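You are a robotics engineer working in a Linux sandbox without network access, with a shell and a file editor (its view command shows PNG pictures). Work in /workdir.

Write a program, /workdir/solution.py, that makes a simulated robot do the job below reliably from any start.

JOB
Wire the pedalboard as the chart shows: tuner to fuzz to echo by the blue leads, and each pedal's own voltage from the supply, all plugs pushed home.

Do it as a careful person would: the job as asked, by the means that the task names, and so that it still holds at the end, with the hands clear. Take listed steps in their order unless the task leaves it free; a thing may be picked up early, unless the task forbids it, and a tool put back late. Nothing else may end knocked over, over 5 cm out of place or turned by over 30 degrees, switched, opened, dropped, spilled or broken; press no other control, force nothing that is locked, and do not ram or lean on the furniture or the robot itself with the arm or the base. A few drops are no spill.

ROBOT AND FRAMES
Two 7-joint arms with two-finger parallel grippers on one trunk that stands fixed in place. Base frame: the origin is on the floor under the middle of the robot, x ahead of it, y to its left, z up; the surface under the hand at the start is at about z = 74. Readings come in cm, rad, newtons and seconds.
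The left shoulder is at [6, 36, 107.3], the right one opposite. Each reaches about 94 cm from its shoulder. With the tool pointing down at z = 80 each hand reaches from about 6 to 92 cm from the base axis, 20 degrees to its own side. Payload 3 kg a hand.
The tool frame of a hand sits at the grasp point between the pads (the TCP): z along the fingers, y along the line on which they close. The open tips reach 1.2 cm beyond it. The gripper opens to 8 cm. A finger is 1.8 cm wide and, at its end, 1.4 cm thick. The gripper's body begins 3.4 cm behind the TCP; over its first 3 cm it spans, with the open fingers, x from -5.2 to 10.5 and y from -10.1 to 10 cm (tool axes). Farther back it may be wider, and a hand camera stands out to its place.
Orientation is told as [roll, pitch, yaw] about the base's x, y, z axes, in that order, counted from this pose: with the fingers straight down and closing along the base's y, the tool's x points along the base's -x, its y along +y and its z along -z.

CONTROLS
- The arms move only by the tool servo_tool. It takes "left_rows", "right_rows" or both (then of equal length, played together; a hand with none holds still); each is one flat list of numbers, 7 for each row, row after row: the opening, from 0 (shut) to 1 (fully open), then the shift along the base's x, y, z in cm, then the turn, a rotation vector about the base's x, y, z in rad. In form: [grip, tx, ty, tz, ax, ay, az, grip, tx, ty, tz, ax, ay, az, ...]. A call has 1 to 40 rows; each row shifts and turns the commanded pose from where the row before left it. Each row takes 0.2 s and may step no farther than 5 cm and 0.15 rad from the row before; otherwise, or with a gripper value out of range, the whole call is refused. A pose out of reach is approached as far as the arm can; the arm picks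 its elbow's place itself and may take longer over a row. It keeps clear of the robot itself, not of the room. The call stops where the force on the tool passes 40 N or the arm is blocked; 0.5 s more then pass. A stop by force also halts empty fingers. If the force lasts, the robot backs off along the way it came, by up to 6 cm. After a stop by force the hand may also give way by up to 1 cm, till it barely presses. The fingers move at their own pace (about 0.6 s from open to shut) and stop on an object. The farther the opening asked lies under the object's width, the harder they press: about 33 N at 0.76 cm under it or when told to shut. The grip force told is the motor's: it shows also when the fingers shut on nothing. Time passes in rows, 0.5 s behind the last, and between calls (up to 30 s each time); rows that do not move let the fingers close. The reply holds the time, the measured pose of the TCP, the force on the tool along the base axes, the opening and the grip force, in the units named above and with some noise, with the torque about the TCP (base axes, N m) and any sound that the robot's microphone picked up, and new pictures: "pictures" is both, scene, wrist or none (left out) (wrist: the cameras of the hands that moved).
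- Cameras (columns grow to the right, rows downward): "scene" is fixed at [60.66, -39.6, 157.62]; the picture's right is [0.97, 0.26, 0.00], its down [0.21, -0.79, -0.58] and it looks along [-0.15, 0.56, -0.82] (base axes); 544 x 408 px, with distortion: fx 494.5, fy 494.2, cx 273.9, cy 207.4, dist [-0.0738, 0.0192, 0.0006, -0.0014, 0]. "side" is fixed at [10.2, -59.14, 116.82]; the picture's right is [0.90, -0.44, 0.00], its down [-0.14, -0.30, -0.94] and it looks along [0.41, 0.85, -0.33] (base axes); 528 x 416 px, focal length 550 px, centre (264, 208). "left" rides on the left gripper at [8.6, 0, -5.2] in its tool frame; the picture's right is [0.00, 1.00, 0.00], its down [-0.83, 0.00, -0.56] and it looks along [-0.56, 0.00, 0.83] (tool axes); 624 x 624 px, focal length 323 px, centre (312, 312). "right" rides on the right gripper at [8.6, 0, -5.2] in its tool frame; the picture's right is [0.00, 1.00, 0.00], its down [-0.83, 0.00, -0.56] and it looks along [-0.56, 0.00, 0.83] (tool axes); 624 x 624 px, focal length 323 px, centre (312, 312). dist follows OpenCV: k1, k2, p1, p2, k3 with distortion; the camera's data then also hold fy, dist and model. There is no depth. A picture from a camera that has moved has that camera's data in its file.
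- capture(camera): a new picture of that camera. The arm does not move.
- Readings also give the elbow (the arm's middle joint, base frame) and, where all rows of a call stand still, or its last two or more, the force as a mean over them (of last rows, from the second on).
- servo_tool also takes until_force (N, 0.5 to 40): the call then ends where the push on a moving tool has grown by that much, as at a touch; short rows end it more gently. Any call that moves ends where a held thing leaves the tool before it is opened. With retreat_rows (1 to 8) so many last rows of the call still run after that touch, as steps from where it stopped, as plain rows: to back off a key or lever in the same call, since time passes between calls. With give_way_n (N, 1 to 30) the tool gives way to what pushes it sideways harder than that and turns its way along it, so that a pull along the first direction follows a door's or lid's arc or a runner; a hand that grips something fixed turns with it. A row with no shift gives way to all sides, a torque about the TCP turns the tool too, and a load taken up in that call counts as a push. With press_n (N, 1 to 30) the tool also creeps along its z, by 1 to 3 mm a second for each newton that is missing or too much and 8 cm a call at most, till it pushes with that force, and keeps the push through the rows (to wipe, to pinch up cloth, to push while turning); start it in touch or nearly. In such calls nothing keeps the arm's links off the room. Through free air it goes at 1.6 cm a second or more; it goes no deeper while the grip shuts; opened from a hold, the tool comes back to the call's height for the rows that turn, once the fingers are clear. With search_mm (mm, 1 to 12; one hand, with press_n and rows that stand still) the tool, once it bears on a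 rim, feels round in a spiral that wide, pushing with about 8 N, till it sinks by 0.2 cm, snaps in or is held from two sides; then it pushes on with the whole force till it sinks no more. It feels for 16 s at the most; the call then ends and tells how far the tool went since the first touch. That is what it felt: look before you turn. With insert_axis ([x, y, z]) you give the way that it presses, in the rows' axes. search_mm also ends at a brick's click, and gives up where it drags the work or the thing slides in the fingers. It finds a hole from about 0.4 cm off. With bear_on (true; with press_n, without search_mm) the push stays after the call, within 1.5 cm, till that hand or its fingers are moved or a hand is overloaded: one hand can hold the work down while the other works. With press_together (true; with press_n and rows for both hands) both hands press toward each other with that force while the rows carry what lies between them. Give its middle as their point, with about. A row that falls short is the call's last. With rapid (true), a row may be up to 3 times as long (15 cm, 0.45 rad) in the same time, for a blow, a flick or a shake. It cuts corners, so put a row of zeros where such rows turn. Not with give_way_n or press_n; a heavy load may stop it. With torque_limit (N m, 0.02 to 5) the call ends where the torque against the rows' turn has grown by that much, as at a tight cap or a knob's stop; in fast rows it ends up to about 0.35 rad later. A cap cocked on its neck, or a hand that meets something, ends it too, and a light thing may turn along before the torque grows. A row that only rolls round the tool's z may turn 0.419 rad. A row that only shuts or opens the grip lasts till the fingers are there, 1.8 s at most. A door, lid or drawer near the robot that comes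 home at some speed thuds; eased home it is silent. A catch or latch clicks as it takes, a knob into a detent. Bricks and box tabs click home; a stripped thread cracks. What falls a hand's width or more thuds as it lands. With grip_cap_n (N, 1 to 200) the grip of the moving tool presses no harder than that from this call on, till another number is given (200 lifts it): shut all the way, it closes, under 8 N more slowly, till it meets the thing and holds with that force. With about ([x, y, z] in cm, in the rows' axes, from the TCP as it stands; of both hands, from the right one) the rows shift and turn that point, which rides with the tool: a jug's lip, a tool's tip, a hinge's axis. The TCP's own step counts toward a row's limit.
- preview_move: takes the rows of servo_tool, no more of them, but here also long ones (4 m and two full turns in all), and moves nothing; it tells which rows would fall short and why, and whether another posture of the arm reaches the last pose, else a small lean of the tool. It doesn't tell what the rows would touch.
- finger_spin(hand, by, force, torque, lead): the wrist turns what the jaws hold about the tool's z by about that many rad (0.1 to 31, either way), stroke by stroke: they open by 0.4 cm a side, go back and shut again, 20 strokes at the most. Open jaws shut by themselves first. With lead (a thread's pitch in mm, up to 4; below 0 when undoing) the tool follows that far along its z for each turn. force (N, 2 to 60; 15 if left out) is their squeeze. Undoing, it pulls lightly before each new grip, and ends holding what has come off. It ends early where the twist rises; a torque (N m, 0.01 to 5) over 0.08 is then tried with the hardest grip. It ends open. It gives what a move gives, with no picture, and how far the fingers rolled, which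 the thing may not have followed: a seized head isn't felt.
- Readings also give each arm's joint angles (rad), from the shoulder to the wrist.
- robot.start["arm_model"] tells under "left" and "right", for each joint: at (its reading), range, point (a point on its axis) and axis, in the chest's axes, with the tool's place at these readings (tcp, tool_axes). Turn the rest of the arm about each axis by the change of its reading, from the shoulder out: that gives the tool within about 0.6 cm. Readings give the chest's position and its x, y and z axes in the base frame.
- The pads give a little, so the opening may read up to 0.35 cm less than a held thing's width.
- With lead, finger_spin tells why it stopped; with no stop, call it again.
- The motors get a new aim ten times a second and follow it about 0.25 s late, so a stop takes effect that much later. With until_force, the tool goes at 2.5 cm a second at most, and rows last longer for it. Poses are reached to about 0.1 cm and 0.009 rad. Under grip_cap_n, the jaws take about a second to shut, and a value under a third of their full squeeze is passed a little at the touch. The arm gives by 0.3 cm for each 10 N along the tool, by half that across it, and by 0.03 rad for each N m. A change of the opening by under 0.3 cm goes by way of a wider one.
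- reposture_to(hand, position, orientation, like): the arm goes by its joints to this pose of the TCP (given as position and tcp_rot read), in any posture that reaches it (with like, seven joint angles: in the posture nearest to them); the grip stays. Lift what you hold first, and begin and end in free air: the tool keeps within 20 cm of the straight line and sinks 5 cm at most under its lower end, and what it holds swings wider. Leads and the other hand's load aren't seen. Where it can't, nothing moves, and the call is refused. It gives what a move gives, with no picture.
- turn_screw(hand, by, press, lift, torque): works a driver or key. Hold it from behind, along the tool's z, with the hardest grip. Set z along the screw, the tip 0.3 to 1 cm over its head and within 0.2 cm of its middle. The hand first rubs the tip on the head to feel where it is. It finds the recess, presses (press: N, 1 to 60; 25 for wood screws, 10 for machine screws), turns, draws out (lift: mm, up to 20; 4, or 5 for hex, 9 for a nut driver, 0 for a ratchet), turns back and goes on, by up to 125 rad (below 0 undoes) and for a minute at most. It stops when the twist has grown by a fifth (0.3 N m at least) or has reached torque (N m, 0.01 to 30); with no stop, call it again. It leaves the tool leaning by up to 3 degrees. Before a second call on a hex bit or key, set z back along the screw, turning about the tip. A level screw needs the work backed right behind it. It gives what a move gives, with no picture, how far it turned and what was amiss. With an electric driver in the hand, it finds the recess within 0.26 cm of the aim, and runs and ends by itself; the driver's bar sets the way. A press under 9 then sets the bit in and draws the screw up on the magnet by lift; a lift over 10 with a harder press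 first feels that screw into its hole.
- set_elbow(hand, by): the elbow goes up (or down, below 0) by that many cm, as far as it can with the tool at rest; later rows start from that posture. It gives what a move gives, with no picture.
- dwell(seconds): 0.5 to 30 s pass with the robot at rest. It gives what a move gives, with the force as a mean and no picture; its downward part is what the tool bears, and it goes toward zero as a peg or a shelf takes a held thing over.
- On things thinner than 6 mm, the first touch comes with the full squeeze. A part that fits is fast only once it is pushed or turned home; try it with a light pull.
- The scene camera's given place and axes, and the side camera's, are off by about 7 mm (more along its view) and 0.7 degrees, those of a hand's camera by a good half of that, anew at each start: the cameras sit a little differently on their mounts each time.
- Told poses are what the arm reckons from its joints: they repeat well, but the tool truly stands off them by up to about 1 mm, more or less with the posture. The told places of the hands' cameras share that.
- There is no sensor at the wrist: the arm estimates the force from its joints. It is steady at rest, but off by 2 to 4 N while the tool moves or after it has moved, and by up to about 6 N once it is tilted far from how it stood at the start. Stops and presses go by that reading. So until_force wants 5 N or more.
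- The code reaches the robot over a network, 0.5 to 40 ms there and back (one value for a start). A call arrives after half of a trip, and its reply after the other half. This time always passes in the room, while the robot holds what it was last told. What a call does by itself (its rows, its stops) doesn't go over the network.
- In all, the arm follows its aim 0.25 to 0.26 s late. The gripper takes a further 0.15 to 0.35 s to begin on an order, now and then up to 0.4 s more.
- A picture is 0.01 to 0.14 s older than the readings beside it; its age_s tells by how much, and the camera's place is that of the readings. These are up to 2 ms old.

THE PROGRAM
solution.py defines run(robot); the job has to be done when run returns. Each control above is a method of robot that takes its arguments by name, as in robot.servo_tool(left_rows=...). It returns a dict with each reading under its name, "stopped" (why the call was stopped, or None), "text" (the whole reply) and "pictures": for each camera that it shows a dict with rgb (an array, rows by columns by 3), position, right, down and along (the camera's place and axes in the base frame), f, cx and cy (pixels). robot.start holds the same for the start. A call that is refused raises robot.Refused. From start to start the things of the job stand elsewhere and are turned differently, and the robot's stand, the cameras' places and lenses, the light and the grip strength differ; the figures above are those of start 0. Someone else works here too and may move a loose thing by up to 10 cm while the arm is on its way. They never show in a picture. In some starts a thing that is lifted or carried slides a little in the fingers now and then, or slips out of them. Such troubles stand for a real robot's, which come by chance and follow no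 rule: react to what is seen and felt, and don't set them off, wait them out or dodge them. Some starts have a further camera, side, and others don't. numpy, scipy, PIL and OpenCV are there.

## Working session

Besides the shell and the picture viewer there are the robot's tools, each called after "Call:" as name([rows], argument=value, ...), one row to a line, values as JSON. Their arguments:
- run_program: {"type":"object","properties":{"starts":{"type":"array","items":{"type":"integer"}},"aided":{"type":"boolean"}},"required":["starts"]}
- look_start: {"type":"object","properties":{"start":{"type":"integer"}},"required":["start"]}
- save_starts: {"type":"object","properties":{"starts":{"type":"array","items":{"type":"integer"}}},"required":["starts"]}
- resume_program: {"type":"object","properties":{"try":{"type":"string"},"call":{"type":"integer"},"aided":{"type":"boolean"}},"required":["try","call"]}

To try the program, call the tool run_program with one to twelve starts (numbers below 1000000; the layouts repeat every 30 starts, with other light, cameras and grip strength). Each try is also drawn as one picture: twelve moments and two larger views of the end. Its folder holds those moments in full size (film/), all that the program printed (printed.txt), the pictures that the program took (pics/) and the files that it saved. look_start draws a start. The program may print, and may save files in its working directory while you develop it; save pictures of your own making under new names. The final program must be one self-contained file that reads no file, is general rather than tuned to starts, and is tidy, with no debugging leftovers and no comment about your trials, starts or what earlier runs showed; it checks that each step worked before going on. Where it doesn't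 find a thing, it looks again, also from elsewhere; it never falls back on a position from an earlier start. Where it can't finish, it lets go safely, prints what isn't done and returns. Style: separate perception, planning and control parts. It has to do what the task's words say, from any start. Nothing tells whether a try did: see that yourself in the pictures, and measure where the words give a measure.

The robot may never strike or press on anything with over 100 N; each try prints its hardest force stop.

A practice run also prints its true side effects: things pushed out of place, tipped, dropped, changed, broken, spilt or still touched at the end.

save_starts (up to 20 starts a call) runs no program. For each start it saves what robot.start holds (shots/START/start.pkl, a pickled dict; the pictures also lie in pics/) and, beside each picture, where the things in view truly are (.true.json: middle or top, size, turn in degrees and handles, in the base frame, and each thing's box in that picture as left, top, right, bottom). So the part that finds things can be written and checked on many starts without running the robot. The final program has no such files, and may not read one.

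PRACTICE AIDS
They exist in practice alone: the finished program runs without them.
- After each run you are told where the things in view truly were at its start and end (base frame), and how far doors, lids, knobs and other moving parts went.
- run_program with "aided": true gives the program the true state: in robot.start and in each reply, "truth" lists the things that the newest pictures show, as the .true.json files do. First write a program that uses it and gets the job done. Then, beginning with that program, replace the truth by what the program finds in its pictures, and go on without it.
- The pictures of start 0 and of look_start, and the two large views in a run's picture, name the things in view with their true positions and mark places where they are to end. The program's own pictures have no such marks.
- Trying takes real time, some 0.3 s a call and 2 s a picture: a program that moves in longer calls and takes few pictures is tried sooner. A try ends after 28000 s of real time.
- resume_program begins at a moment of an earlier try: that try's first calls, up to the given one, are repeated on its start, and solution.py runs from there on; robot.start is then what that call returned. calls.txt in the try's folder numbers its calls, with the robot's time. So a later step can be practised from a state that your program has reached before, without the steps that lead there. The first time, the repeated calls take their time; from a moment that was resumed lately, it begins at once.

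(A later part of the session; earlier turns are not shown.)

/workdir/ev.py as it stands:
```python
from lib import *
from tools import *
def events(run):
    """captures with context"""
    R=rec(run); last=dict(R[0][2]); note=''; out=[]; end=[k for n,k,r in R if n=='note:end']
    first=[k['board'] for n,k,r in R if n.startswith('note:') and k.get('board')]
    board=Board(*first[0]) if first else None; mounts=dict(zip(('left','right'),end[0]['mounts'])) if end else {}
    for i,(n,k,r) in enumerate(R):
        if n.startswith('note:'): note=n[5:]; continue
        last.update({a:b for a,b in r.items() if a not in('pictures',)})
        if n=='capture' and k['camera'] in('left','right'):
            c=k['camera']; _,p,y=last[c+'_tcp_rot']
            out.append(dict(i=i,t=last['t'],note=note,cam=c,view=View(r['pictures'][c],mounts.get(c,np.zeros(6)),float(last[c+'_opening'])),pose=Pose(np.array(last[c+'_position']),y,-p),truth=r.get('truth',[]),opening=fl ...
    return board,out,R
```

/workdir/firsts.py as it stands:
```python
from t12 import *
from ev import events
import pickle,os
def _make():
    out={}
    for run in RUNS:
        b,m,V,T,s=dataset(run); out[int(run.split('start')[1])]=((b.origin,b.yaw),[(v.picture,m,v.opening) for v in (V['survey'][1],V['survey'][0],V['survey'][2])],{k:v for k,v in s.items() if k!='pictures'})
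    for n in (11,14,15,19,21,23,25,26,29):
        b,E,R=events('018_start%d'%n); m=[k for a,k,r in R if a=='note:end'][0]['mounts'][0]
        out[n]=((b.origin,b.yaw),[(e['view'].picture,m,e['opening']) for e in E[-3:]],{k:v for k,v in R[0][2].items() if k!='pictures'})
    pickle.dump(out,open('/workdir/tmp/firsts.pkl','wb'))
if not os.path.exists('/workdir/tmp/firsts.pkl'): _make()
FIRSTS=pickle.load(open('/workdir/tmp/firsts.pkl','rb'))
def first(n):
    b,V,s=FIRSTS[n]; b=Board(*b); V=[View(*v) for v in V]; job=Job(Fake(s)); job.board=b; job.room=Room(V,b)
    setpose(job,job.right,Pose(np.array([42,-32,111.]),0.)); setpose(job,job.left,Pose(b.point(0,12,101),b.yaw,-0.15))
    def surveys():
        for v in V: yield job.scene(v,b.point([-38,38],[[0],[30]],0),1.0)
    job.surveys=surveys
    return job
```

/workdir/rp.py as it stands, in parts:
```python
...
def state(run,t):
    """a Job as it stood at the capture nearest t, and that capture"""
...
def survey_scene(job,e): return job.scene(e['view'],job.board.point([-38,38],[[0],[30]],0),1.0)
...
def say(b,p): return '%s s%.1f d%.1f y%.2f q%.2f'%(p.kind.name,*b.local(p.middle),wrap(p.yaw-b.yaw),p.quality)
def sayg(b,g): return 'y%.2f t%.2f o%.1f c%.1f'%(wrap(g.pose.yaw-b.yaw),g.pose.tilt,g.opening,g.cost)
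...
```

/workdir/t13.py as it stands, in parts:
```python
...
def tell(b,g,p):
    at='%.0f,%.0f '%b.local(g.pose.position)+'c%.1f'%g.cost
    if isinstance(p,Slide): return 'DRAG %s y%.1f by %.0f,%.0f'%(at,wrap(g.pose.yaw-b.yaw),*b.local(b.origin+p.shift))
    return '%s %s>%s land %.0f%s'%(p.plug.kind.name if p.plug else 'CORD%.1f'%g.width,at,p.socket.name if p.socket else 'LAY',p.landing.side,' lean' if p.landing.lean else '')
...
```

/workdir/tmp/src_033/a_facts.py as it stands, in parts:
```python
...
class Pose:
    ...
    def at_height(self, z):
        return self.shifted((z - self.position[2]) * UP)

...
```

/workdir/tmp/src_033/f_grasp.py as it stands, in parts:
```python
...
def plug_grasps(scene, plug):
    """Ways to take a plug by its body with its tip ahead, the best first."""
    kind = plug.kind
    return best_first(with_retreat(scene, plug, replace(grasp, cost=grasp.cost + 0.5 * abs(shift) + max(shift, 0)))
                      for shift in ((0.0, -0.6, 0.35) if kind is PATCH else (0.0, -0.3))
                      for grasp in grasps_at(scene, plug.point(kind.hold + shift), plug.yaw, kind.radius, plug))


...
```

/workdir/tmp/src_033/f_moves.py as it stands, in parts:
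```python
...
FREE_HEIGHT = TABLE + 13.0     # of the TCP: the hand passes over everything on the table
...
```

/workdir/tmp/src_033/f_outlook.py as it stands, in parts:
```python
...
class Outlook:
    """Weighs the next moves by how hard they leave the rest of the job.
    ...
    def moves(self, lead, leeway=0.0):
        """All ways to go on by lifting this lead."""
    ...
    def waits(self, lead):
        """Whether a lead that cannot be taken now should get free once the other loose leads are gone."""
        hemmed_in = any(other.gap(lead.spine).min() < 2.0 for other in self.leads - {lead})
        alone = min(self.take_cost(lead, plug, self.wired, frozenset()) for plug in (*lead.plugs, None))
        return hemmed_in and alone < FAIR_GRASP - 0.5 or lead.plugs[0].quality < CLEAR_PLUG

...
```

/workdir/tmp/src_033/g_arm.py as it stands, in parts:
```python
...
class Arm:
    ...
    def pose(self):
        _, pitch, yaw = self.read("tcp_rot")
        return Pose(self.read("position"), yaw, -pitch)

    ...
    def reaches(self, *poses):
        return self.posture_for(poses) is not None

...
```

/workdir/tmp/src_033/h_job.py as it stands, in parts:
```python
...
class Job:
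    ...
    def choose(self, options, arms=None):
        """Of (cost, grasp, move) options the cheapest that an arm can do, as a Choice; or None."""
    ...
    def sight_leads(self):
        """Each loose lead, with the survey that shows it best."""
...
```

```bash
cd /workdir && cat src/g_arm.py; cat dev.py devkit.py build.py; ls runs | tail -20
```

```text
# ======================================================================================
# Control: one arm
# ======================================================================================

class Arm:
    """Moves one hand. Both arms share `readings`, the robot's newest reply, and the `sounds` heard lately."""
    ROW_TIME, MOST_ROWS = 0.2, 40
    PARKS = {"left": (38.0, 32.0), "right": (34.0, -42.0)}

    def __init__(self, robot, side, readings, sounds):
        self.robot, self.side, self.readings, self.sounds = robot, side, readings, sounds
        self.kinematics = Kinematics(readings["arm_model"][side], np.array(readings["chest position"]),
                                     readings["chest axes"])
        self.asked_opening = FULL_OPENING
        self.mount, self.calibrated = np.zeros(6), False

    def read(self, name):
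        return np.array(self.readings[f"{self.side}_{name}"], float)

    @property
    def pose(self):
        _, pitch, yaw = self.read("tcp_rot")
        return Pose(self.read("position"), yaw, -pitch)

    @property
    def opening(self):
        return float(self.read("opening"))

    def note(self, reply):
        self.readings.update(reply)
        self.sounds.update(sound for sound in ("snap", "pop") if sound in str(reply.get("heard", "")))

    def look(self):
        self.note(self.robot.capture(camera=self.side))
        return View(self.readings["pictures"][self.side], self.mount, self.opening)

    def send(self, steps, **options):
        """Run rows of shift and turn; returns why they were stopped, or None."""
        rows = [float(value) for step in steps for value in (self.asked_opening / FULL_OPENING, *step)]
        self.note(self.robot.servo_tool(**{f"{self.side}_rows": rows}, **options))
        return self.readings["stopped"]

    def try_move(self, *poses, speed=22.0, turn_rate=0.7, eased=False, **options):
        """Go through these poses; returns why the arm was stopped, or None."""
        start, steps = self.pose, []
        position = start.position
        axes = Rotation.from_euler("xyz", self.read("tcp_rot")).as_matrix() * [-1, 1, -1]
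        for end in poses:
            for pose in glide(start, end, speed * self.ROW_TIME, turn_rate * self.ROW_TIME, eased):
                steps.append([*(pose.position - position), *Rotation.from_matrix(pose.axes @ axes.T).as_rotvec()])
                position, axes = pose.position, pose.axes
            start = end
        for first in range(0, len(steps), self.MOST_ROWS):
            if self.send(steps[first:first + self.MOST_ROWS], **options):
                break
        return self.readings["stopped"]

    def move(self, *poses, within=1.0, **options):
        stopped = self.try_move(*poses, **options)
        if stopped or np.linalg.norm(self.pose.position - poses[-1].position) > within:
            raise Trouble(f"the {self.side} hand did not get there: {stopped or 'out of reach'}")

    def set_opening(self, opening):
        self.asked_opening = opening
        self.send([[0.0] * 6])

    def posture_for(self, poses):
        return self.kinematics.posture_for(self.read("joint angles"), self.pose, poses)

    def reaches(self, *poses):
        return self.posture_for(poses) is not None

    def prepare(self, *poses):
        """In free air, swing the elbow to where it suits all of these poses."""
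        joints = self.posture_for(poses)
        if joints is None:
            raise Trouble(f"the {self.side} arm has no posture for this move")
        if abs(joints - self.read("joint angles")).max() > 0.01:
            self.reposture(self.read("position"), self.read("tcp_rot"), joints)

    def reposture(self, position, orientation, joints):
        self.note(self.robot.reposture_to(hand=self.side, position=position.tolist(),
                                          orientation=orientation.tolist(), like=joints.tolist()))

    def travel(self, pose):
        """Go to a pose through free air. An arm that has wound itself up first goes back to its resting posture."""
        if not self.reaches(pose):
            self.try_move(self.pose.at_height(TABLE + 32.0))
            self.reposture(np.array([42.0, 16.0 * self.kinematics.outward, TABLE + 37.0]), STILL, self.kinematics.rest)
        self.prepare(pose)
        self.move(pose)

    def park(self):
        """Go up and aside, out of the other arm's way."""
        self.asked_opening = FULL_OPENING
        self.travel(Pose(np.array([*self.PARKS[self.side], TABLE + 37.0]), 0.0))
MOST_TROUBLES=8
class _Enough(BaseException): pass
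def run(robot):
    import builtins
    robot=Recorder(robot); job=Job(robot); t0=_time.time(); n=[0]
    def log(*a):
        text=' '.join(map(str,a)); robot.note(text,filled=[s.name for s in job.filled],board=job.board and (job.board.origin,job.board.yaw))
        if text.startswith('  push True'): return
        for x,y in (('Taking a ',''),(' plug to ','>'),(' with the ',' '),(' hand.',''),('a better place','LAY'),('the force on the tool changed by as much as was asked','touch')): text=text.replace(x,y)
        builtins.print('%.0f'%job.readings['t'],text[:110],flush=True)
        n[0]+=text.startswith(('Trouble','Laying','Unplug'))+0.5*('LAY' in text)
        if n[0]>MOST_TROUBLES: raise _Enough()
    globals()['print']=log
    try: job.run()
    except _Enough: pass
    finally:
        job.robot.note('end',board=(job.board.origin,job.board.yaw),mounts=(job.left.mount,job.right.mount))
        builtins.print('real %.0f cpu %.0f'%(_time.time()-t0,_time.process_time()),{k:int(v) for k,v in robot.real.items()},len(job.filled))
# dev only: records every reply for replay
import pickle as _pickle, time as _time
class Recorder:
    def __init__(self, robot):
        self._r=robot; self.real={}; self.start=robot.start; self.Refused=robot.Refused
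        self._f=open('rec.pkl','wb'); _pickle.dump(('start',{},dict(robot.start)),self._f); self._f.flush()
    def note(self,name,**k):
        _pickle.dump(('note:'+name,k,None),self._f); self._f.flush()
    def __getattr__(self,name):
        def call(**k):
            t=_time.time()
            try: r=getattr(self._r,name)(**k)
            except self._r.Refused as e:
                _pickle.dump((name,k,{'refused':str(e)}),self._f); self._f.flush(); raise
            self.real[name]=self.real.get(name,0)+_time.time()-t; r=dict(r,real=_time.time()-t)
            _pickle.dump((name,k,dict(r)),self._f); self._f.flush(); return r
        return call
import sys,glob
parts=[open(f).read().strip('\n') for f in sorted(glob.glob('/workdir/src/*.py'))]
text='\n\n\n'.join(parts)+'\n'
open('/workdir/lib.py','w').write(text)
if len(sys.argv)>1 and sys.argv[1]!='final':
    text+='\n\n'+open('/workdir/devkit.py').read()+'\n\n'+open('/workdir/'+sys.argv[1]).read()
if len(sys.argv)>1: open('/workdir/solution.py','w').write(text)
031_start18
031_start22
032_start20
032_start23
032_start24
032_start27
032_start28
032_start29
033_start31
033_start32
033_start33
033_start34
033_start35
033_start37
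033_start45
033_start46
033_start47
033_start48
033_start50
033_start54
```

```bash
cd /workdir && cat runs/033_start47/printed.txt; echo; cat runs/033_start50/printed.txt; cat tmp/lay2.py; cat rp.py; cat t13.py
```

```text
18 Dragging a blue lead into the open left
46 Dragging a black lead into the open left
79 black cord to LAY left
127 black>LAY left
170 blue cord to LAY left
218 blue>tuner out left
266 blue>fuzz in left
272 Trouble: something is in the way of the fingers
279 blue>fuzz in left
313 black>LAY left
373 Unplugging fuzz in to make way for another lead.
392 Laying the lead in tuner out again left
432 black cord to LAY left
472 black>LAY left
513 black>fuzz 9 V left
549   rock -0.3 True
557 black>supply 9 V left
569   hold [-0.75 -0.05  0.75  0.06  0.26]
576   rock -0.3 False
578   rock 0.3 False
578   push False 0.38 -1.01
594   rock -0.3 False
595   rock 0.3 False
595   push False 0.45 -0.98
598   hold [-0.19 -0.01  0.58 -0.06  0.26]
611   rock -0.3 False
613   rock 0.3 False
613   push False 0.88 -0.53
614 Trouble: the plug does not go into supply 9 V
628 black>supply 9 V left
642   hold [ 0.34 -0.01  0.78  0.25  0.27]
648   rock -0.3 False
650   rock 0.3 False
650   push False 1.75 0.15
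653   hold [0.51 0.   0.6  0.26 0.2 ]
653 Trouble: the plug does not sit well in the fingers
668 black>supply 9 V left
691   rock -0.3 False
692   rock 0.3 False
692   push False -0.42 -2.21
714   rock -0.3 False
716   rock 0.3 False
716   push False -0.34 -1.76
720   hold [-1.32 -0.05  1.19  0.23  0.36]
738   rock -0.3 False
740   rock 0.3 True
755 Unplugging supply 9 V to make way for another lead.
real 1450 cpu 103 {'servo_tool': 1152, 'capture': 92, 'dwell': 73, 'reposture_to': 6} 2

21 blue>echo in left
69 blue>fuzz out left
97 black>supply 9 V left
157 black>fuzz 9 V left
186   rock -0.3 False
188   rock 0.3 True
202 Unplugging fuzz 9 V to make way for another lead.
219 Laying the lead in supply 9 V again left
275 Unplugging fuzz out to make way for another lead.
295 Laying the lead in echo in again left
335 blue>LAY left
377 blue>LAY left
419 blue>LAY left
458 black>supply 18 V left
501 black>echo 18 V left
515   hold [-0.51  0.05  0.82  0.16  0.3 ]
521   rock -0.3 False
523   rock 0.3 False
523   push False 1.63 -0.73
525   hold [-1.54 -0.05  1.03  0.23  0.25]
525 Trouble: the plug does not sit well in the fingers
538 black>echo 18 V left
553   hold [-1.16  0.01  1.34  0.28  0.26]
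560   rock -0.3 True
573 Unplugging echo 18 V to make way for another lead.
592 Laying the lead in supply 18 V again left
real 1102 cpu 74 {'servo_tool': 871, 'capture': 74, 'dwell': 61, 'reposture_to': 4} 1
import sys; sys.path.insert(0,'/workdir')
from ev import *
ims=[]
for run in sys.argv[1:]:
    b,E,R=events(run); last=-9
    for e in E:
        if e['pose'].position[2]>100 and abs(b.local(e['pose'].position)[0])<4 and e['t']-last>9:
            last=e['t']
            S,O=np.meshgrid(np.arange(36,-38,-0.125),np.arange(-4,28,0.125))
            im=e['view'].sample(e['view'].rgb,b.point(S,O,74.6))
            im=np.uint8(255*(im/255)**0.8)
            for s in range(-30,31,10):
                for d in (0,10,20): cv2.circle(im,(int((36-s)*8),int((d+4)*8)),2,(255,255,255),-1)
            cv2.putText(im,run[4:]+' t%.0f'%e['t'],(5,20),0,0.7,(255,255,0),2); ims.append(im)
sheet(ims,4,'tmp/a.png',0.85)
from ev import *
np.set_printoptions(legacy='1.25',precision=2,suppress=True,linewidth=200)
class Fake:
    Refused=KeyError
    def __init__(s,st): s.start=st
_cache={}
def state(run,t):
    """a Job as it stood at the capture nearest t, and that capture"""
    if run not in _cache:
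        b,E,R=events(run); _cache[run]=(b,E,R,Room([e['view'] for e in E[:3]],b))
    b,E,R,room=_cache[run]; e=min(E,key=lambda e:abs(e['t']-t))
    job=Job(Fake(R[0][2])); job.board=b; job.room=room; target=None
    for n,k,r in R[1:e['i']+1]:
        if n.startswith('note:Taking') and 'better' not in n: target=[s for s in SOCKETS.values() if ' to '+s.name+' with' in n][0]
        if n.startswith('note:Laying'): target=[s for s in SOCKETS.values() if ' in '+s.name+' again' in n][0]; job.filled=[s for s in job.filled if s is not target]
        if n.startswith('note:  push True'): job.filled+=[target]*(target not in job.filled)
        if n.startswith('note:') and 'filled' in k and not n.startswith(('note:  push True','note:Laying')): job.filled=[SOCKETS[x] for x in k["filled"]]
        if r: job.readings.update({a:v for a,v in r.items() if a!='pictures'})
    job.target=target
    return job,e
def survey_scene(job,e): return job.scene(e['view'],job.board.point([-38,38],[[0],[30]],0),1.0)
def near_scene(job,e): return job.scene(e['view'],e['pose'].position-5*heading(e['pose'].yaw),9.0,least=0.5)
def say(b,p): return '%s s%.1f d%.1f y%.2f q%.2f'%(p.kind.name,*b.local(p.middle),wrap(p.yaw-b.yaw),p.quality)
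def sayg(b,g): return 'y%.2f t%.2f o%.1f c%.1f'%(wrap(g.pose.yaw-b.yaw),g.pose.tilt,g.opening,g.cost)
if __name__=='__main__':
    import sys
    for arg in sys.argv[1:]:
        run,ts=arg.split(':')
        for t in ts.split(','):
            job,e=state(run,float(t)); b=job.board
            sc=survey_scene(job,e) if e['pose'].position[2]>95 else near_scene(job,e)
            print(run,t,[s.name for s in job.filled])
            for p in sc.plugs: print('  ',say(b,p),[sayg(b,g) for g in plug_grasps(sc,p)[:3]])
from firsts import *
from rp import say,sayg,state,survey_scene
import time
from multiprocessing import Pool
def tell(b,g,p):
    at='%.0f,%.0f '%b.local(g.pose.position)+'c%.1f'%g.cost
    if isinstance(p,Slide): return 'DRAG %s y%.1f by %.0f,%.0f'%(at,wrap(g.pose.yaw-b.yaw),*b.local(b.origin+p.shift))
    return '%s %s>%s land %.0f%s'%(p.plug.kind.name if p.plug else 'CORD%.1f'%g.width,at,p.socket.name if p.socket else 'LAY',p.landing.side,' lean' if p.landing.lean else '')
def seq(o,b,wired,leads,lays,shown=None):
    txt=[]
    while leads:
        opts=[]
        for lead in leads:
            others=leads-{lead}; wires=[w for w in CHART if w not in wired and w[0].kind is lead.kind]; lift=o.lift_cost(lead,wired,others)
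            takes={p:o.take_cost(lead,p,wired,others) for p in lead.plugs+((None,) if lead in o.leads else ())}
            for plug,spot in takes.items():
                at='(%.0f,%.0f)'%b.local(plug.middle) if plug else '(U%.0f,%.0f)'%b.local(lead.apex.position)
                for w in wires:
                    rest=o.remainder(wired|{w},others,lays)
                    if plug:
                        for la,side in o.landings(w,lead.bend(plug),wired,others)[:1]:
                            opts.append((lift+spot+la+rest+MISREAD_COST*lead.doubt,'%s%+d%s[%.1f %.1f %.1f]'%('BCDA'[CHART.index(w)],lead.bend(plug),at,spot,lift,la),wired|{w},others,lays))
                    if lead in o.leads: opts.append((lift+spot+LAY_COST+RETRY_COST+rest,'%s??%s[%.1f %.1f]'%('BCDA'[CHART.index(w)],at,spot,lift),wired|{w},others,lays))
                if wires and lays and lead in o.leads:
                    for laid,side in o.slots.items():
                        if laid.kind is lead.kind and o.lay_cost(laid,wired,others)<LAY_COST+1:
                            opts.append((lift+spot+o.lay_cost(laid,wired,others)+o.remainder(wired,others|{laid},lays-1),'lay%s>%.0f[%.1f %.1f]'%(at,side,spot,lift),wired,others|{laid},lays-1))
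        if not opts: break
        _,t,wired,leads,lays=min(opts,key=lambda x:x[0]); txt.append(t)
    return ' '.join(txt)
def plan(job,leads):
    sc=next(iter(leads.values()))
    b=job.board; t=time.time()
    try: lead,c=job.decide(leads)
    except Trouble as e: return 'TROUBLE %s'%e
    t2=time.time(); o=Outlook(sc,leads,job.memory); sides=sorted(set(o.slots.values()))
    out='%s L%.0f R%.0f %s %.0fs | '%(''.join(l.kind.name[2]+str(len(l.plugs))+'?'*int(l.doubt>0.15) for l in leads),sides[-1],sides[0],c and '%s %.1f %s'%(c.arm.side[0],c.cost,tell(b,c.grasp,c.move)),t2-t)
    if not c: return out+'UNWIRE '+wire_over(lead,sc,job.filled)[0].name
    others=o.leads-{lead}
    if isinstance(c.move,Slide): return out
    if c.move.socket: return out+seq(o,b,sc.wires|{w for w in CHART if c.move.socket in w},others,2)
    side=c.move.landing.side-c.move.landing.aside
    return out+seq(o,b,sc.wires,others|{min((l for l in o.slots if l.kind is lead.kind),key=lambda l:abs(o.slots[l]-side))},1)
def one(a):
    if ':' in a:
        run,t=a.split(':'); job,e=state(run,float(t)); sc=survey_scene(job,e); job.surveys=lambda:[sc]; return a+' '+plan(job,job.sight_leads())
    job=first(int(a)); return a+' '+plan(job,job.sight_leads())
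if __name__=='__main__':
    with Pool(2) as p:
        for line in p.imap(one,sys.argv[1:] or [str(n) for n in sorted(FIRSTS)]): print(line,flush=True)
```

```bash
cd /workdir && python tmp/lay2.py 033_start47
```

```text
(no output)
```

View /workdir/tmp/a.png

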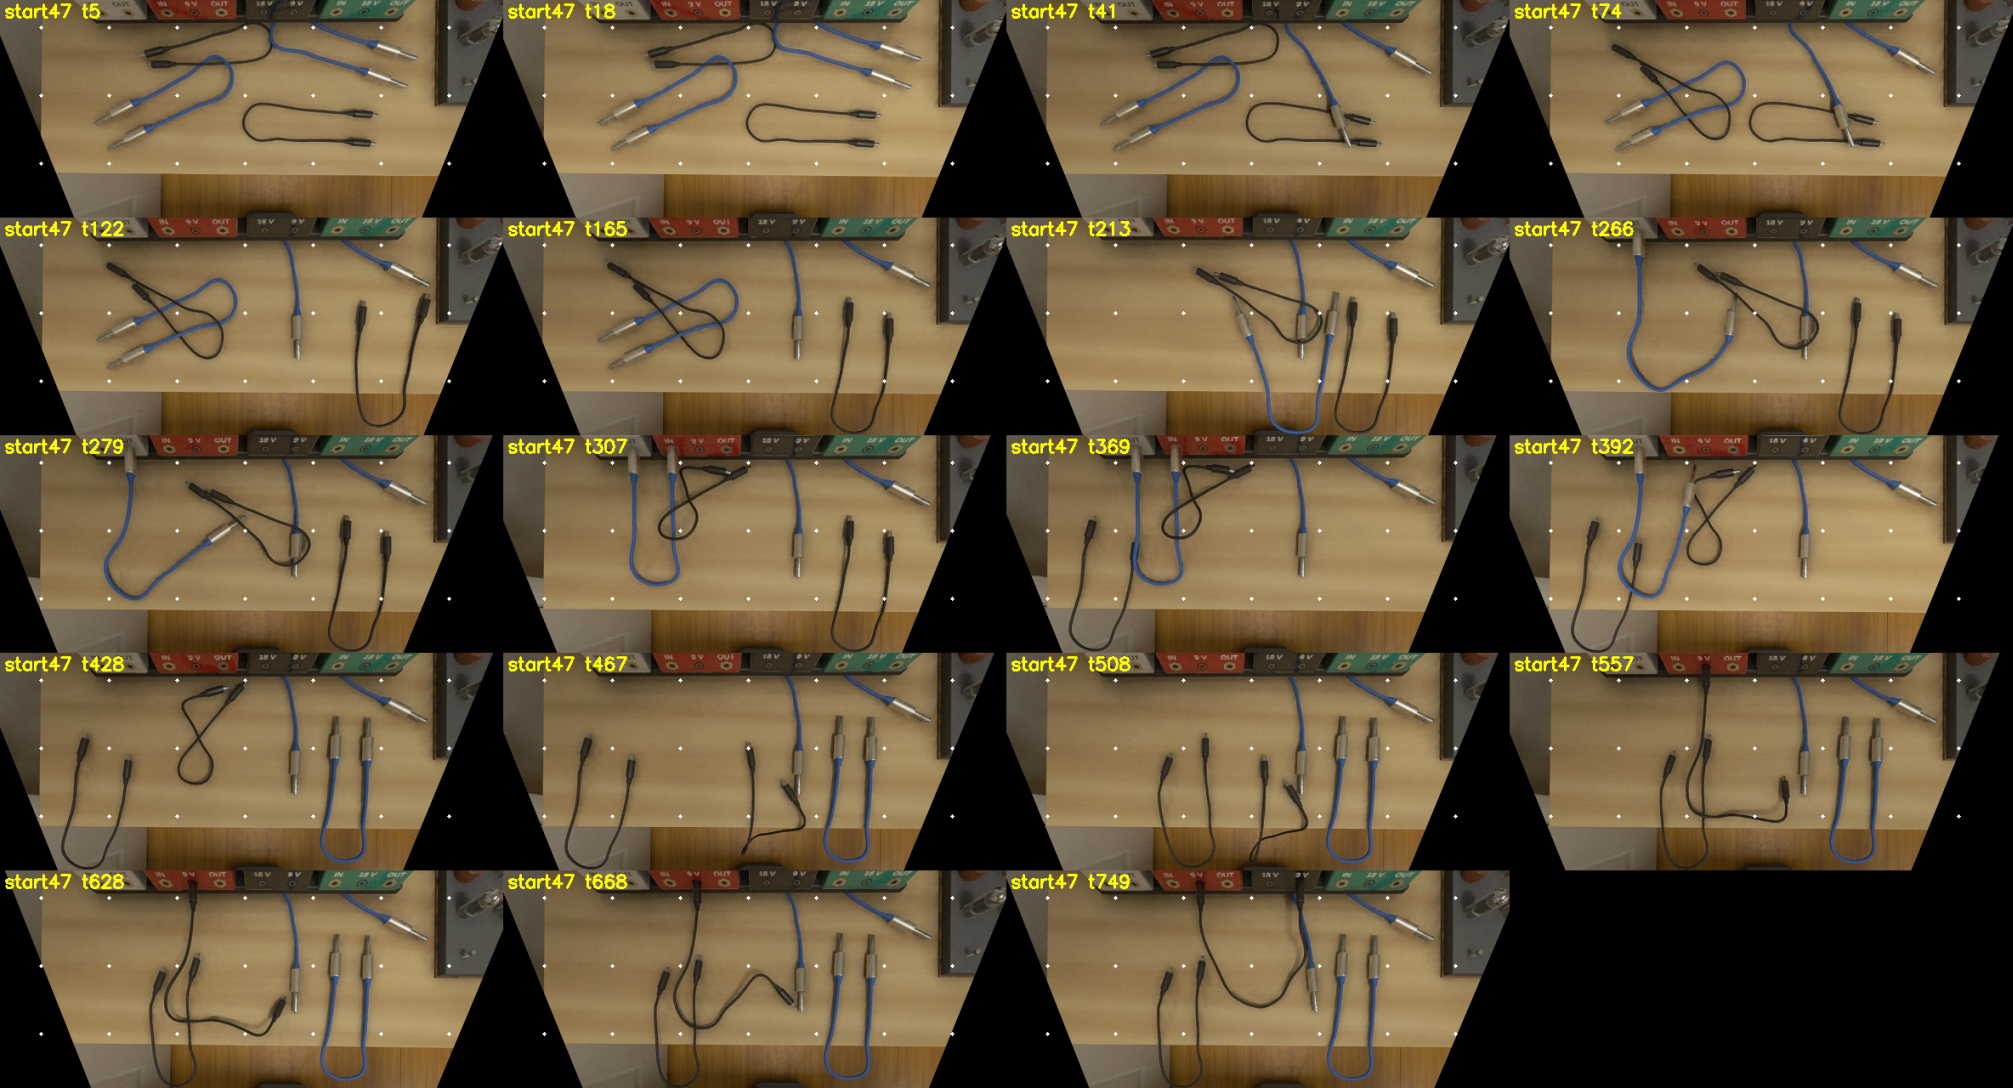

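```bash
cd /workdir && cat src/e_kinematics.py && cat > tmp/q1.py <<'E'
import sys; sys.path.insert(0,'/workdir')
from t13 import *
job,e=state('033_start47',122.); sc=survey_scene(job,e); job.surveys=lambda:[sc]; b=job.board
print(b.origin,b.yaw)
leads=job.sight_leads()
o=Outlook(next(iter(leads.values())),leads,job.memory)
for l in leads:
    print([say(b,p) for p in l.plugs],l.flaws,l.doubt,l.whole,l.turning)
    for p in l.plugs:
        gs=plug_grasps(leads[l],p)
        print('   ',say(b,p),[(sayg(b,g),job.left.reaches(g.pose.at_height(FREE_HEIGHT),g.pose),job.right.reaches(g.pose.at_height(FREE_HEIGHT),g.pose)) for g in gs[:6]])
    c=job.choose(o.moves(l)); print('  ->',c and (c.cost,c.arm.side,tell(b,c.grasp,c.move)), o.waits(l))
print(job.readings['arm_model']['left'])
E
python tmp/q1.py
```

```text
# ======================================================================================
# Planning: the arm's posture
# ======================================================================================

def glide(start, end, step, turn, eased=False):
    """Poses from `start` to `end`, at most `step` and `turn` apart."""
    count = max(np.linalg.norm(end.position - start.position) / step,
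                np.hypot(end.yaw - start.yaw, end.tilt - start.tilt) / turn)
    count = max(1, int(np.ceil(count * (1.5 if eased else 1))))
    shares = np.arange(1, count + 1) / count
    return [start.toward(end, share) for share in (shares ** 2 * (3 - 2 * shares) if eased else shares)]


class Kinematics:
    """Foresees an arm's postures, to keep its joints in range and its elbow from swinging wide."""
    ELBOW_OUT = {1: 2.0, -1: 12.0}     # beyond the left shoulder, where a wall may be close, and beyond the right
    LONGEST = 70.5        # from shoulder to wrist

    def __init__(self, model, chest, chest_axes):
        frame = np.array(chest_axes).T
        self.rest, self.limits = np.array(model["at"]), np.array(model["range"])
        self.axes = np.array(model["axis"]) @ frame.T
        self.axes /= np.linalg.norm(self.axes, axis=1, keepdims=True)
        self.points = np.array(model["point"]) @ frame.T + chest
        self.tcp = frame @ model["tcp"] + chest
        self.tool = frame @ np.array(model["tool_axes"]).T
        self.shoulder = self.points[1] * [1, 1, 0] + chest[2] * UP
        self.wrist = (self.points[4] - self.tcp) @ self.tool
        self.outward = np.sign(self.shoulder[1])

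    def forward(self, joints):
        """The TCP, the tool's axes, the Jacobian and a point on each joint's axis."""
        rotation, shift, axes, points = np.eye(3), np.zeros(3), [], []
        turns = Rotation.from_rotvec(self.axes * (joints - self.rest)[:, None]).as_matrix()
        for axis, point, turn in zip(self.axes, self.points, turns):
            axes.append(rotation @ axis)
            points.append(rotation @ point + shift)
            shift, rotation = shift + rotation @ (point - turn @ point), rotation @ turn
        tcp, axes, points = rotation @ self.tcp + shift, np.array(axes), np.array(points)
        return tcp, rotation @ self.tool, np.r_[np.cross(axes, tcp - points).T, axes.T], points

    def settle(self, joints, pose):
        """The nearest joint angles for a nearby pose."""
        for _ in range(5):
            tcp, axes, jacobian, _ = self.forward(joints)
            error = np.r_[pose.position - tcp, Rotation.from_matrix(pose.axes @ axes.T).as_rotvec()]
            step = np.linalg.lstsq(jacobian, error, rcond=None)[0]
            joints = joints + step
            if abs(step).max() < 0.04:
                break
        return joints

    def too_far(self, pose):
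        """Whether the wrist, which stands off the tool's axis, is out of reach whichever way it stands."""
        shoulder = (self.shoulder - pose.position) @ pose.axes
        return np.hypot(np.hypot(*shoulder[:2]) - np.hypot(*self.wrist[:2]), shoulder[2] - self.wrist[2]) > self.LONGEST

    def follows(self, joints, start, poses):
        """Whether the arm gets through these poses from this posture."""
        for end in poses:
            for pose in glide(start, end, 8.0, 0.4):
                joints = self.settle(joints, pose)
                tcp, _, _, points = self.forward(joints)
                if ((joints < self.limits[:, 0] + 0.04).any() or (joints > self.limits[:, 1] - 0.04).any()
                        or np.linalg.norm(tcp - pose.position) > 0.3
                        or np.linalg.norm(points[4] - self.shoulder) > self.LONGEST
                        or (points[3, 1] - self.shoulder[1]) * self.outward > self.ELBOW_OUT[self.outward]):
                    return False
            start = end
        return True

    def swung(self, joints, pose, sense):
        """The posture with the elbow a little farther in (sense 1) or out (-1)."""
        idle = 0.25 * np.linalg.svd(self.forward(joints)[2])[2][-1]
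        return min((self.settle(joints + way * idle, pose) for way in (1, -1)),
                   key=lambda option: sense * self.outward * self.forward(option)[3][3, 1])

    def posture_for(self, joints, start, poses):
        """The posture at `start`, as near the present one as may be, that gets through the poses."""
        if any(self.too_far(pose) for pose in poses):
            return None
        if self.follows(joints, start, poses):
            return joints
        options = {1: joints, -1: joints}
        for _, sense in product(range(6), (1, -1)):
            options[sense] = self.swung(options[sense], start, sense)
            if self.follows(options[sense], start, poses):
                return options[sense]
        return None
[66.37 12.17 77.96] 0.003467800716981888
['blue s18.6 d12.5 y2.01 q0.89', 'blue s17.2 d16.6 y2.01 q0.88'] 2.0377364273755867 0.0 True -3.1850000000000054
    blue s18.6 d12.5 y2.01 q0.89 [('y2.01 t0.00 o2.7 c0.0', True, False), ('y2.19 t0.00 o3.0 c0.0', False, False), ('y1.84 t0.00 o3.0 c0.0', True, False), ('y2.36 t0.00 o3.4 c0.3', False, False), ('y2.01 t0.00 o2.7 c0.3', True, False), ('y1.66 t0.00 o3.4 c0.3', True, False)]
    blue s17.2 d16.6 y2.01 q0.88 [('y2.01 t0.00 o2.7 c0.1', False, True), ('y2.18 t0.00 o3.0 c0.1', False, True), ('y1.83 t0.00 o3.0 c0.1', True, True), ('y1.66 t0.00 o3.4 c0.3', True, True), ('y2.01 t0.00 o2.7 c0.4', False, True), ('y1.83 t0.00 o3.0 c0.4', True, True)]
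  -> (25.477617640945763, 'left', 'CORD0.6 1,7 c0.2>LAY land -10') True
['black s-17.1 d10.2 y-0.15 q0.84', 'black s-26.1 d9.2 y-0.28 q0.85'] 1.6580935481790746 0.0 True 3.1200000000000006
    black s-17.1 d10.2 y-0.15 q0.84 [('y-0.33 t0.00 o2.7 c0.7', True, True), ('y-0.50 t0.00 o3.1 c0.9', True, True), ('y-0.33 t0.00 o2.7 c0.9', True, True), ('y0.20 t0.00 o3.1 c0.9', True, True), ('y0.02 t0.00 o2.7 c1.0', True, True), ('y0.20 t0.00 o3.1 c1.0', True, True)]
    black s-26.1 d9.2 y-0.28 q0.85 []
  -> (28.50726774001282, 'left', 'black -17,11 c0.7>LAY land -9') False
['black s19.2 d3.4 y0.99 q0.85', 'black s15.2 d6.3 y1.23 q0.72'] 1.992561890845939 0.0 True 3.38000000000001
    black s19.2 d3.4 y0.99 q0.85 [('y0.12 t0.26 o5.1 c2.2', True, False), ('y0.12 t0.26 o5.1 c2.4', True, False)]
    black s15.2 d6.3 y1.23 q0.72 [('y0.36 t0.00 o5.1 c2.3', True, False), ('y0.36 t0.00 o5.1 c2.5', True, False), ('y0.53 t0.26 o4.2 c3.3', True, True)]
  -> (29.298440579109293, 'left', 'black 15,6 c2.3>LAY land 26') True
['blue s-23.8 d4.3 y-2.01 q0.84'] 12.0 0.5 False 0.06500000000001283
    blue s-23.8 d4.3 y-2.01 q0.84 []
  -> None False
{'at': [0.06842, -0.2892, 0.10926, 2.47366, 0.03805, 0.95627, 0.15097], 'range': [[-2.86234, 2.86234], [-1.72788, 1.72788], [-2.86234, 2.86234], [0.10472, 3.03687], [-2.86234, 2.86234], [-0.57596, 3.12414], [-3.64774, 2.07694]], 'point': [[6.0, 36.0, 0.0], [6.0, 36.0, 0.0], [-2.99, 36.62, 30.29], [4.79, 35.18, 32.63], [40.45, 29.43, 17.2], [40.45, 29.43, 17.2], [49.15, 28.11, 6.5]], 'axis': [[0.0, 0.0, -1.0], [0.0684, 0.9977, 0.0], [0.2845, -0.0195, -0.9585], [0.1722, 0.9846, 0.0311], [-0.8074, 0.123, 0.577], [0.1506, 0.9886, 0.0], [0.0005, 0.0, 1.0]], 'slides': [False, False, False, False, False, False, False], 'tcp': [49.14, 28.11, -3.5], 'tool_axes':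 [[-1.0, 0.0002, 0.0005], [0.0002, 1.0, 0.0], [-0.0005, 0.0, -1.0]]}
```

```bash
cd /workdir && cat src/d_outline.py; cat v.py; python v.py 033_start47:560-745 scale=0.5 cols=6
```

```text
# ======================================================================================
# Perception: a plug's exact place, from its outline
# ======================================================================================

def outline_of(*curves):
    """Short strokes along curves on a plug, each given by its two ends and its count of strokes.

    A place on a plug is (along, radius, round); round is 0 toward the eye and 1 or -1 at the sides.
    """
    strokes = [np.array(start) + np.outer([share - 0.01, share + 0.01], np.subtract(end, start))
               for start, end, count in curves for share in (np.arange(count) + 0.5) / count]
    return np.concatenate([strokes, np.multiply(strokes, [1, 1, -1])])


def flank(rear, rear_radius, front, front_radius, count):
    return (rear, rear_radius, 1), (front, front_radius, 1), count


def rim(along, radius, count, start=0.0, end=0.9):
    return (along, radius, start), (along, radius, end), count


OUTLINES = {
    PATCH: outline_of(flank(-3.75, 0.335, -2.8, 0.545, 8), flank(1.9, 0.32, 3.5, 0.32, 6),
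                      rim(-3.75, 0.335, 2), rim(-3.75, 0.335, 2, start=1.0, end=1.4), rim(-2.8, 0.545, 7, end=1.05),
                      rim(-2.72, 0.7, 3, start=0.6, end=1.3), rim(0.63, 0.7, 5, start=0.2), rim(3.55, 0.32, 4)),
    POWER: outline_of(flank(-2.28, 0.278, -1.27, 0.375, 6), flank(-1.2, 0.525, 1.2, 0.525, 4),
                      rim(-1.22, 0.525, 5, start=1.0, end=1.5), rim(-1.22, 0.525, 2),
                      rim(-2.28, 0.278, 2, start=1.05, end=1.5), rim(1.25, 0.525, 6), rim(2.08, 0.265, 3)),
}


def edge_map(rgb):
    """For each pixel the squares and the product of its slopes, scaled by the strongest edge nearby."""
    smooth = cv2.GaussianBlur(np.sqrt(np.float32(rgb) + 2), (0, 0), 0.9)
    across, down = (cv2.Sobel(smooth, -1, *order, scale=1 / 8) for order in ((1, 0), (0, 1)))
    tensor = np.dstack([(across * across).sum(-1), (across * down).sum(-1), (down * down).sum(-1)])
    return tensor / (cv2.dilate(tensor[..., 0] + tensor[..., 2], np.ones((5, 5))) + 0.04)[..., None]


def outline_match(view, edges, kind, middles, axes):
    """How well the edges run along the outlines of plugs with these middles and axes."""
    toward = view.position - middles
    toward -= (toward * axes).sum(-1, keepdims=True) * axes
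    distance = np.linalg.norm(toward, axis=-1)[:, None, None]
    frames = np.stack([axes, toward / distance[:, 0], np.cross(axes, toward) / distance[:, 0]], 1)
    along, radius, round_ = np.moveaxis(OUTLINES[kind], -1, 0)
    angle = round_ * np.arccos(np.minimum(radius / distance, 1))
    local = np.stack(np.broadcast_arrays(along, radius * np.cos(angle), radius * np.sin(angle)), -1)
    pixels = view.project(middles[:, None, None] + local @ frames[:, None])
    x, y = np.moveaxis(pixels[:, :, 1] - pixels[:, :, 0], -1, 0)
    xx, xy, yy = np.moveaxis(cv2.remap(edges, np.float32(pixels[:, :, 0]), None, cv2.INTER_LINEAR), -1, 0)
    crossing = (xx * y * y - 2 * xy * x * y + yy * x * x) / (x * x + y * y + 1e-12)
    return (1.4 * crossing - 0.4 * (xx + yy)).mean(-1)


def fit_outline(view, kind, middle, axis, moves):
    """Fit a plug that may be off by about each of these moves: a shift of its middle and a change of its axis.

    Many guesses climb side by side while the edges sharpen. Returns the middle, the axis and how well it shows.
    """
    moves = np.reshape(moves, (-1, 6))
    edges, random = edge_map(view.rgb), np.random.default_rng(0)
    tries = random.normal(size=(1, 9 ** len(moves), len(moves)))
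    for blur, keep in ((2.0, 200), (1.6, 150), (1.3, 100), (1.0, 60), (0.8, 30), (0.6, 15), (0.5, 6), (0.5, 1)):
        middles, axes = np.split(np.r_[middle, axis] + tries.reshape(-1, len(moves)) @ moves, 2, axis=1)
        axes = axes / np.linalg.norm(axes, axis=1, keepdims=True)
        match = outline_match(view, cv2.GaussianBlur(edges, (0, 0), blur), kind, middles, axes)
        score = match.reshape(tries.shape[:2]) - 0.004 * (tries ** 2).sum(-1)
        best = score.argmax(0) * tries.shape[1] + np.arange(tries.shape[1])
        best = best[np.argsort(-score.ravel()[best])[:keep]]
        elite = tries.reshape(-1, len(moves))[best]
        count = max(12, 1200 // keep)
        first, second = elite[random.integers(len(elite), size=(2, count, len(elite)))]
        steps = blur * (0.12 * random.normal(size=(count, len(elite), 1)) * (first - second)
                        + 0.06 * random.normal(size=first.shape))
        tries = np.r_[elite[None], elite + steps]
    return middles[best[0]], axes[best[0]], match[best[0]]


@dataclass(frozen=True, eq=False)
class Hold:
    """How a plug sits in the hand: its middle in the tool's axes, and the hand's tilt that levels it."""
    kind: Kind
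    middle: np.ndarray
    tilt: float

    @classmethod
    def of(cls, plug, pose):
        """What comes of shutting the fingers on this plug at this pose."""
        ahead = (plug.middle - pose.position) @ heading(plug.yaw)
        offset = ahead * heading(pose.yaw) + (plug.middle - pose.position) * UP
        return cls(plug.kind, offset @ pose.axes, pose.tilt)

    def pose_for(self, plug):
        """The hand's pose that brings the held plug to the place of `plug`."""
        pose = Pose(plug.middle, plug.yaw, self.tilt)
        return pose.shifted(-pose.axes @ self.middle)


def measure_hold(view, pose, expected):
    """How the plug sits in the hand at `pose`, and how well it shows."""
    ahead, left, up = Rotation.from_euler("yz", [expected.tilt - pose.tilt, pose.yaw]).as_matrix().T
    pivot = 0.1 * np.outer([-expected.middle[0], 1.0], up)
    middle, axis, match = fit_outline(view, expected.kind, pose.position + pose.axes @ expected.middle + 0.05 * up, ahead,
                                      [(0.9 * ahead, STILL), (0.12 * up, STILL), (0.07 * left, STILL), pivot])
    return Hold(expected.kind, (middle - pose.position) @ pose.axes, pose.tilt - np.arcsin(axis[2])), match


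def seat_gap(views, board, socket, expected=0.0):
    """How far the plug in a socket stands out beyond its seat; infinite if these views show no plug there."""
    ahead, seat = heading(board.yaw), seated_plug(board, socket).middle
    fits = [fit_outline(view, socket.kind, seat - min(expected, 1.5) * ahead, ahead,
                        [(0.3 * socket.kind.tip * ahead, STILL), (0.06 * np.cross(UP, ahead), STILL)])
            for view in views]
    gaps = [(seat - middle) @ ahead for middle, _, match in fits if match > 0.24]
    return np.median(gaps) if gaps else np.inf
import sys
from ev import *
# v.py run:t1,t2,.. [run:...] ; nearest captures, turned so that the board is on top
ims=[]; scale=0.7; cols=4
for arg in sys.argv[1:]:
    if '=' in arg: exec(arg); continue
    run,ts=arg.split(':'); b,E,R=events(run)
    sel=[]
    for t in ts.split(','):
        if '-' in t: lo,hi=map(float,t.split('-')); sel+=[e for e in E if lo<=e['t']<=hi]
        else: sel.append(min(E,key=lambda e:abs(e['t']-float(t))))
    for e in sel:
        im=np.uint8(255*(e['view'].rgb/255)**0.8)
        for n,k,r in R[e['i']+1:e['i']+6]:   # where the fingers went next
            if n=='capture': break
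            if n=='servo_tool' and 'until_force' in k and r[e['cam']+'_position'][2]<78:
                c=e['cam']; _,p,y=r[c+'_tcp_rot']; P=Pose(np.array(r[c+'_position']),y,-p); o=r[c+'_opening']
                for sg in(1,-1):
                    q=P.position+np.array([[x,sg*(o/2+w),1.27] for x,w in((-.9,0),(.9,0),(.9,1.43),(-.9,1.43))])@P.axes.T
                    cv2.polylines(im,[np.int32(e['view'].project(q))],True,(0,255,0),1)
                break
        im=np.ascontiguousarray(im[::-1,::-1]); cv2.putText(im,'%s t%.0f'%(run[-7:],e['t']),(5,20),0,0.7,(255,255,0),2); ims.append(im)
sheet(ims,cols,'tmp/a.png',scale)
```

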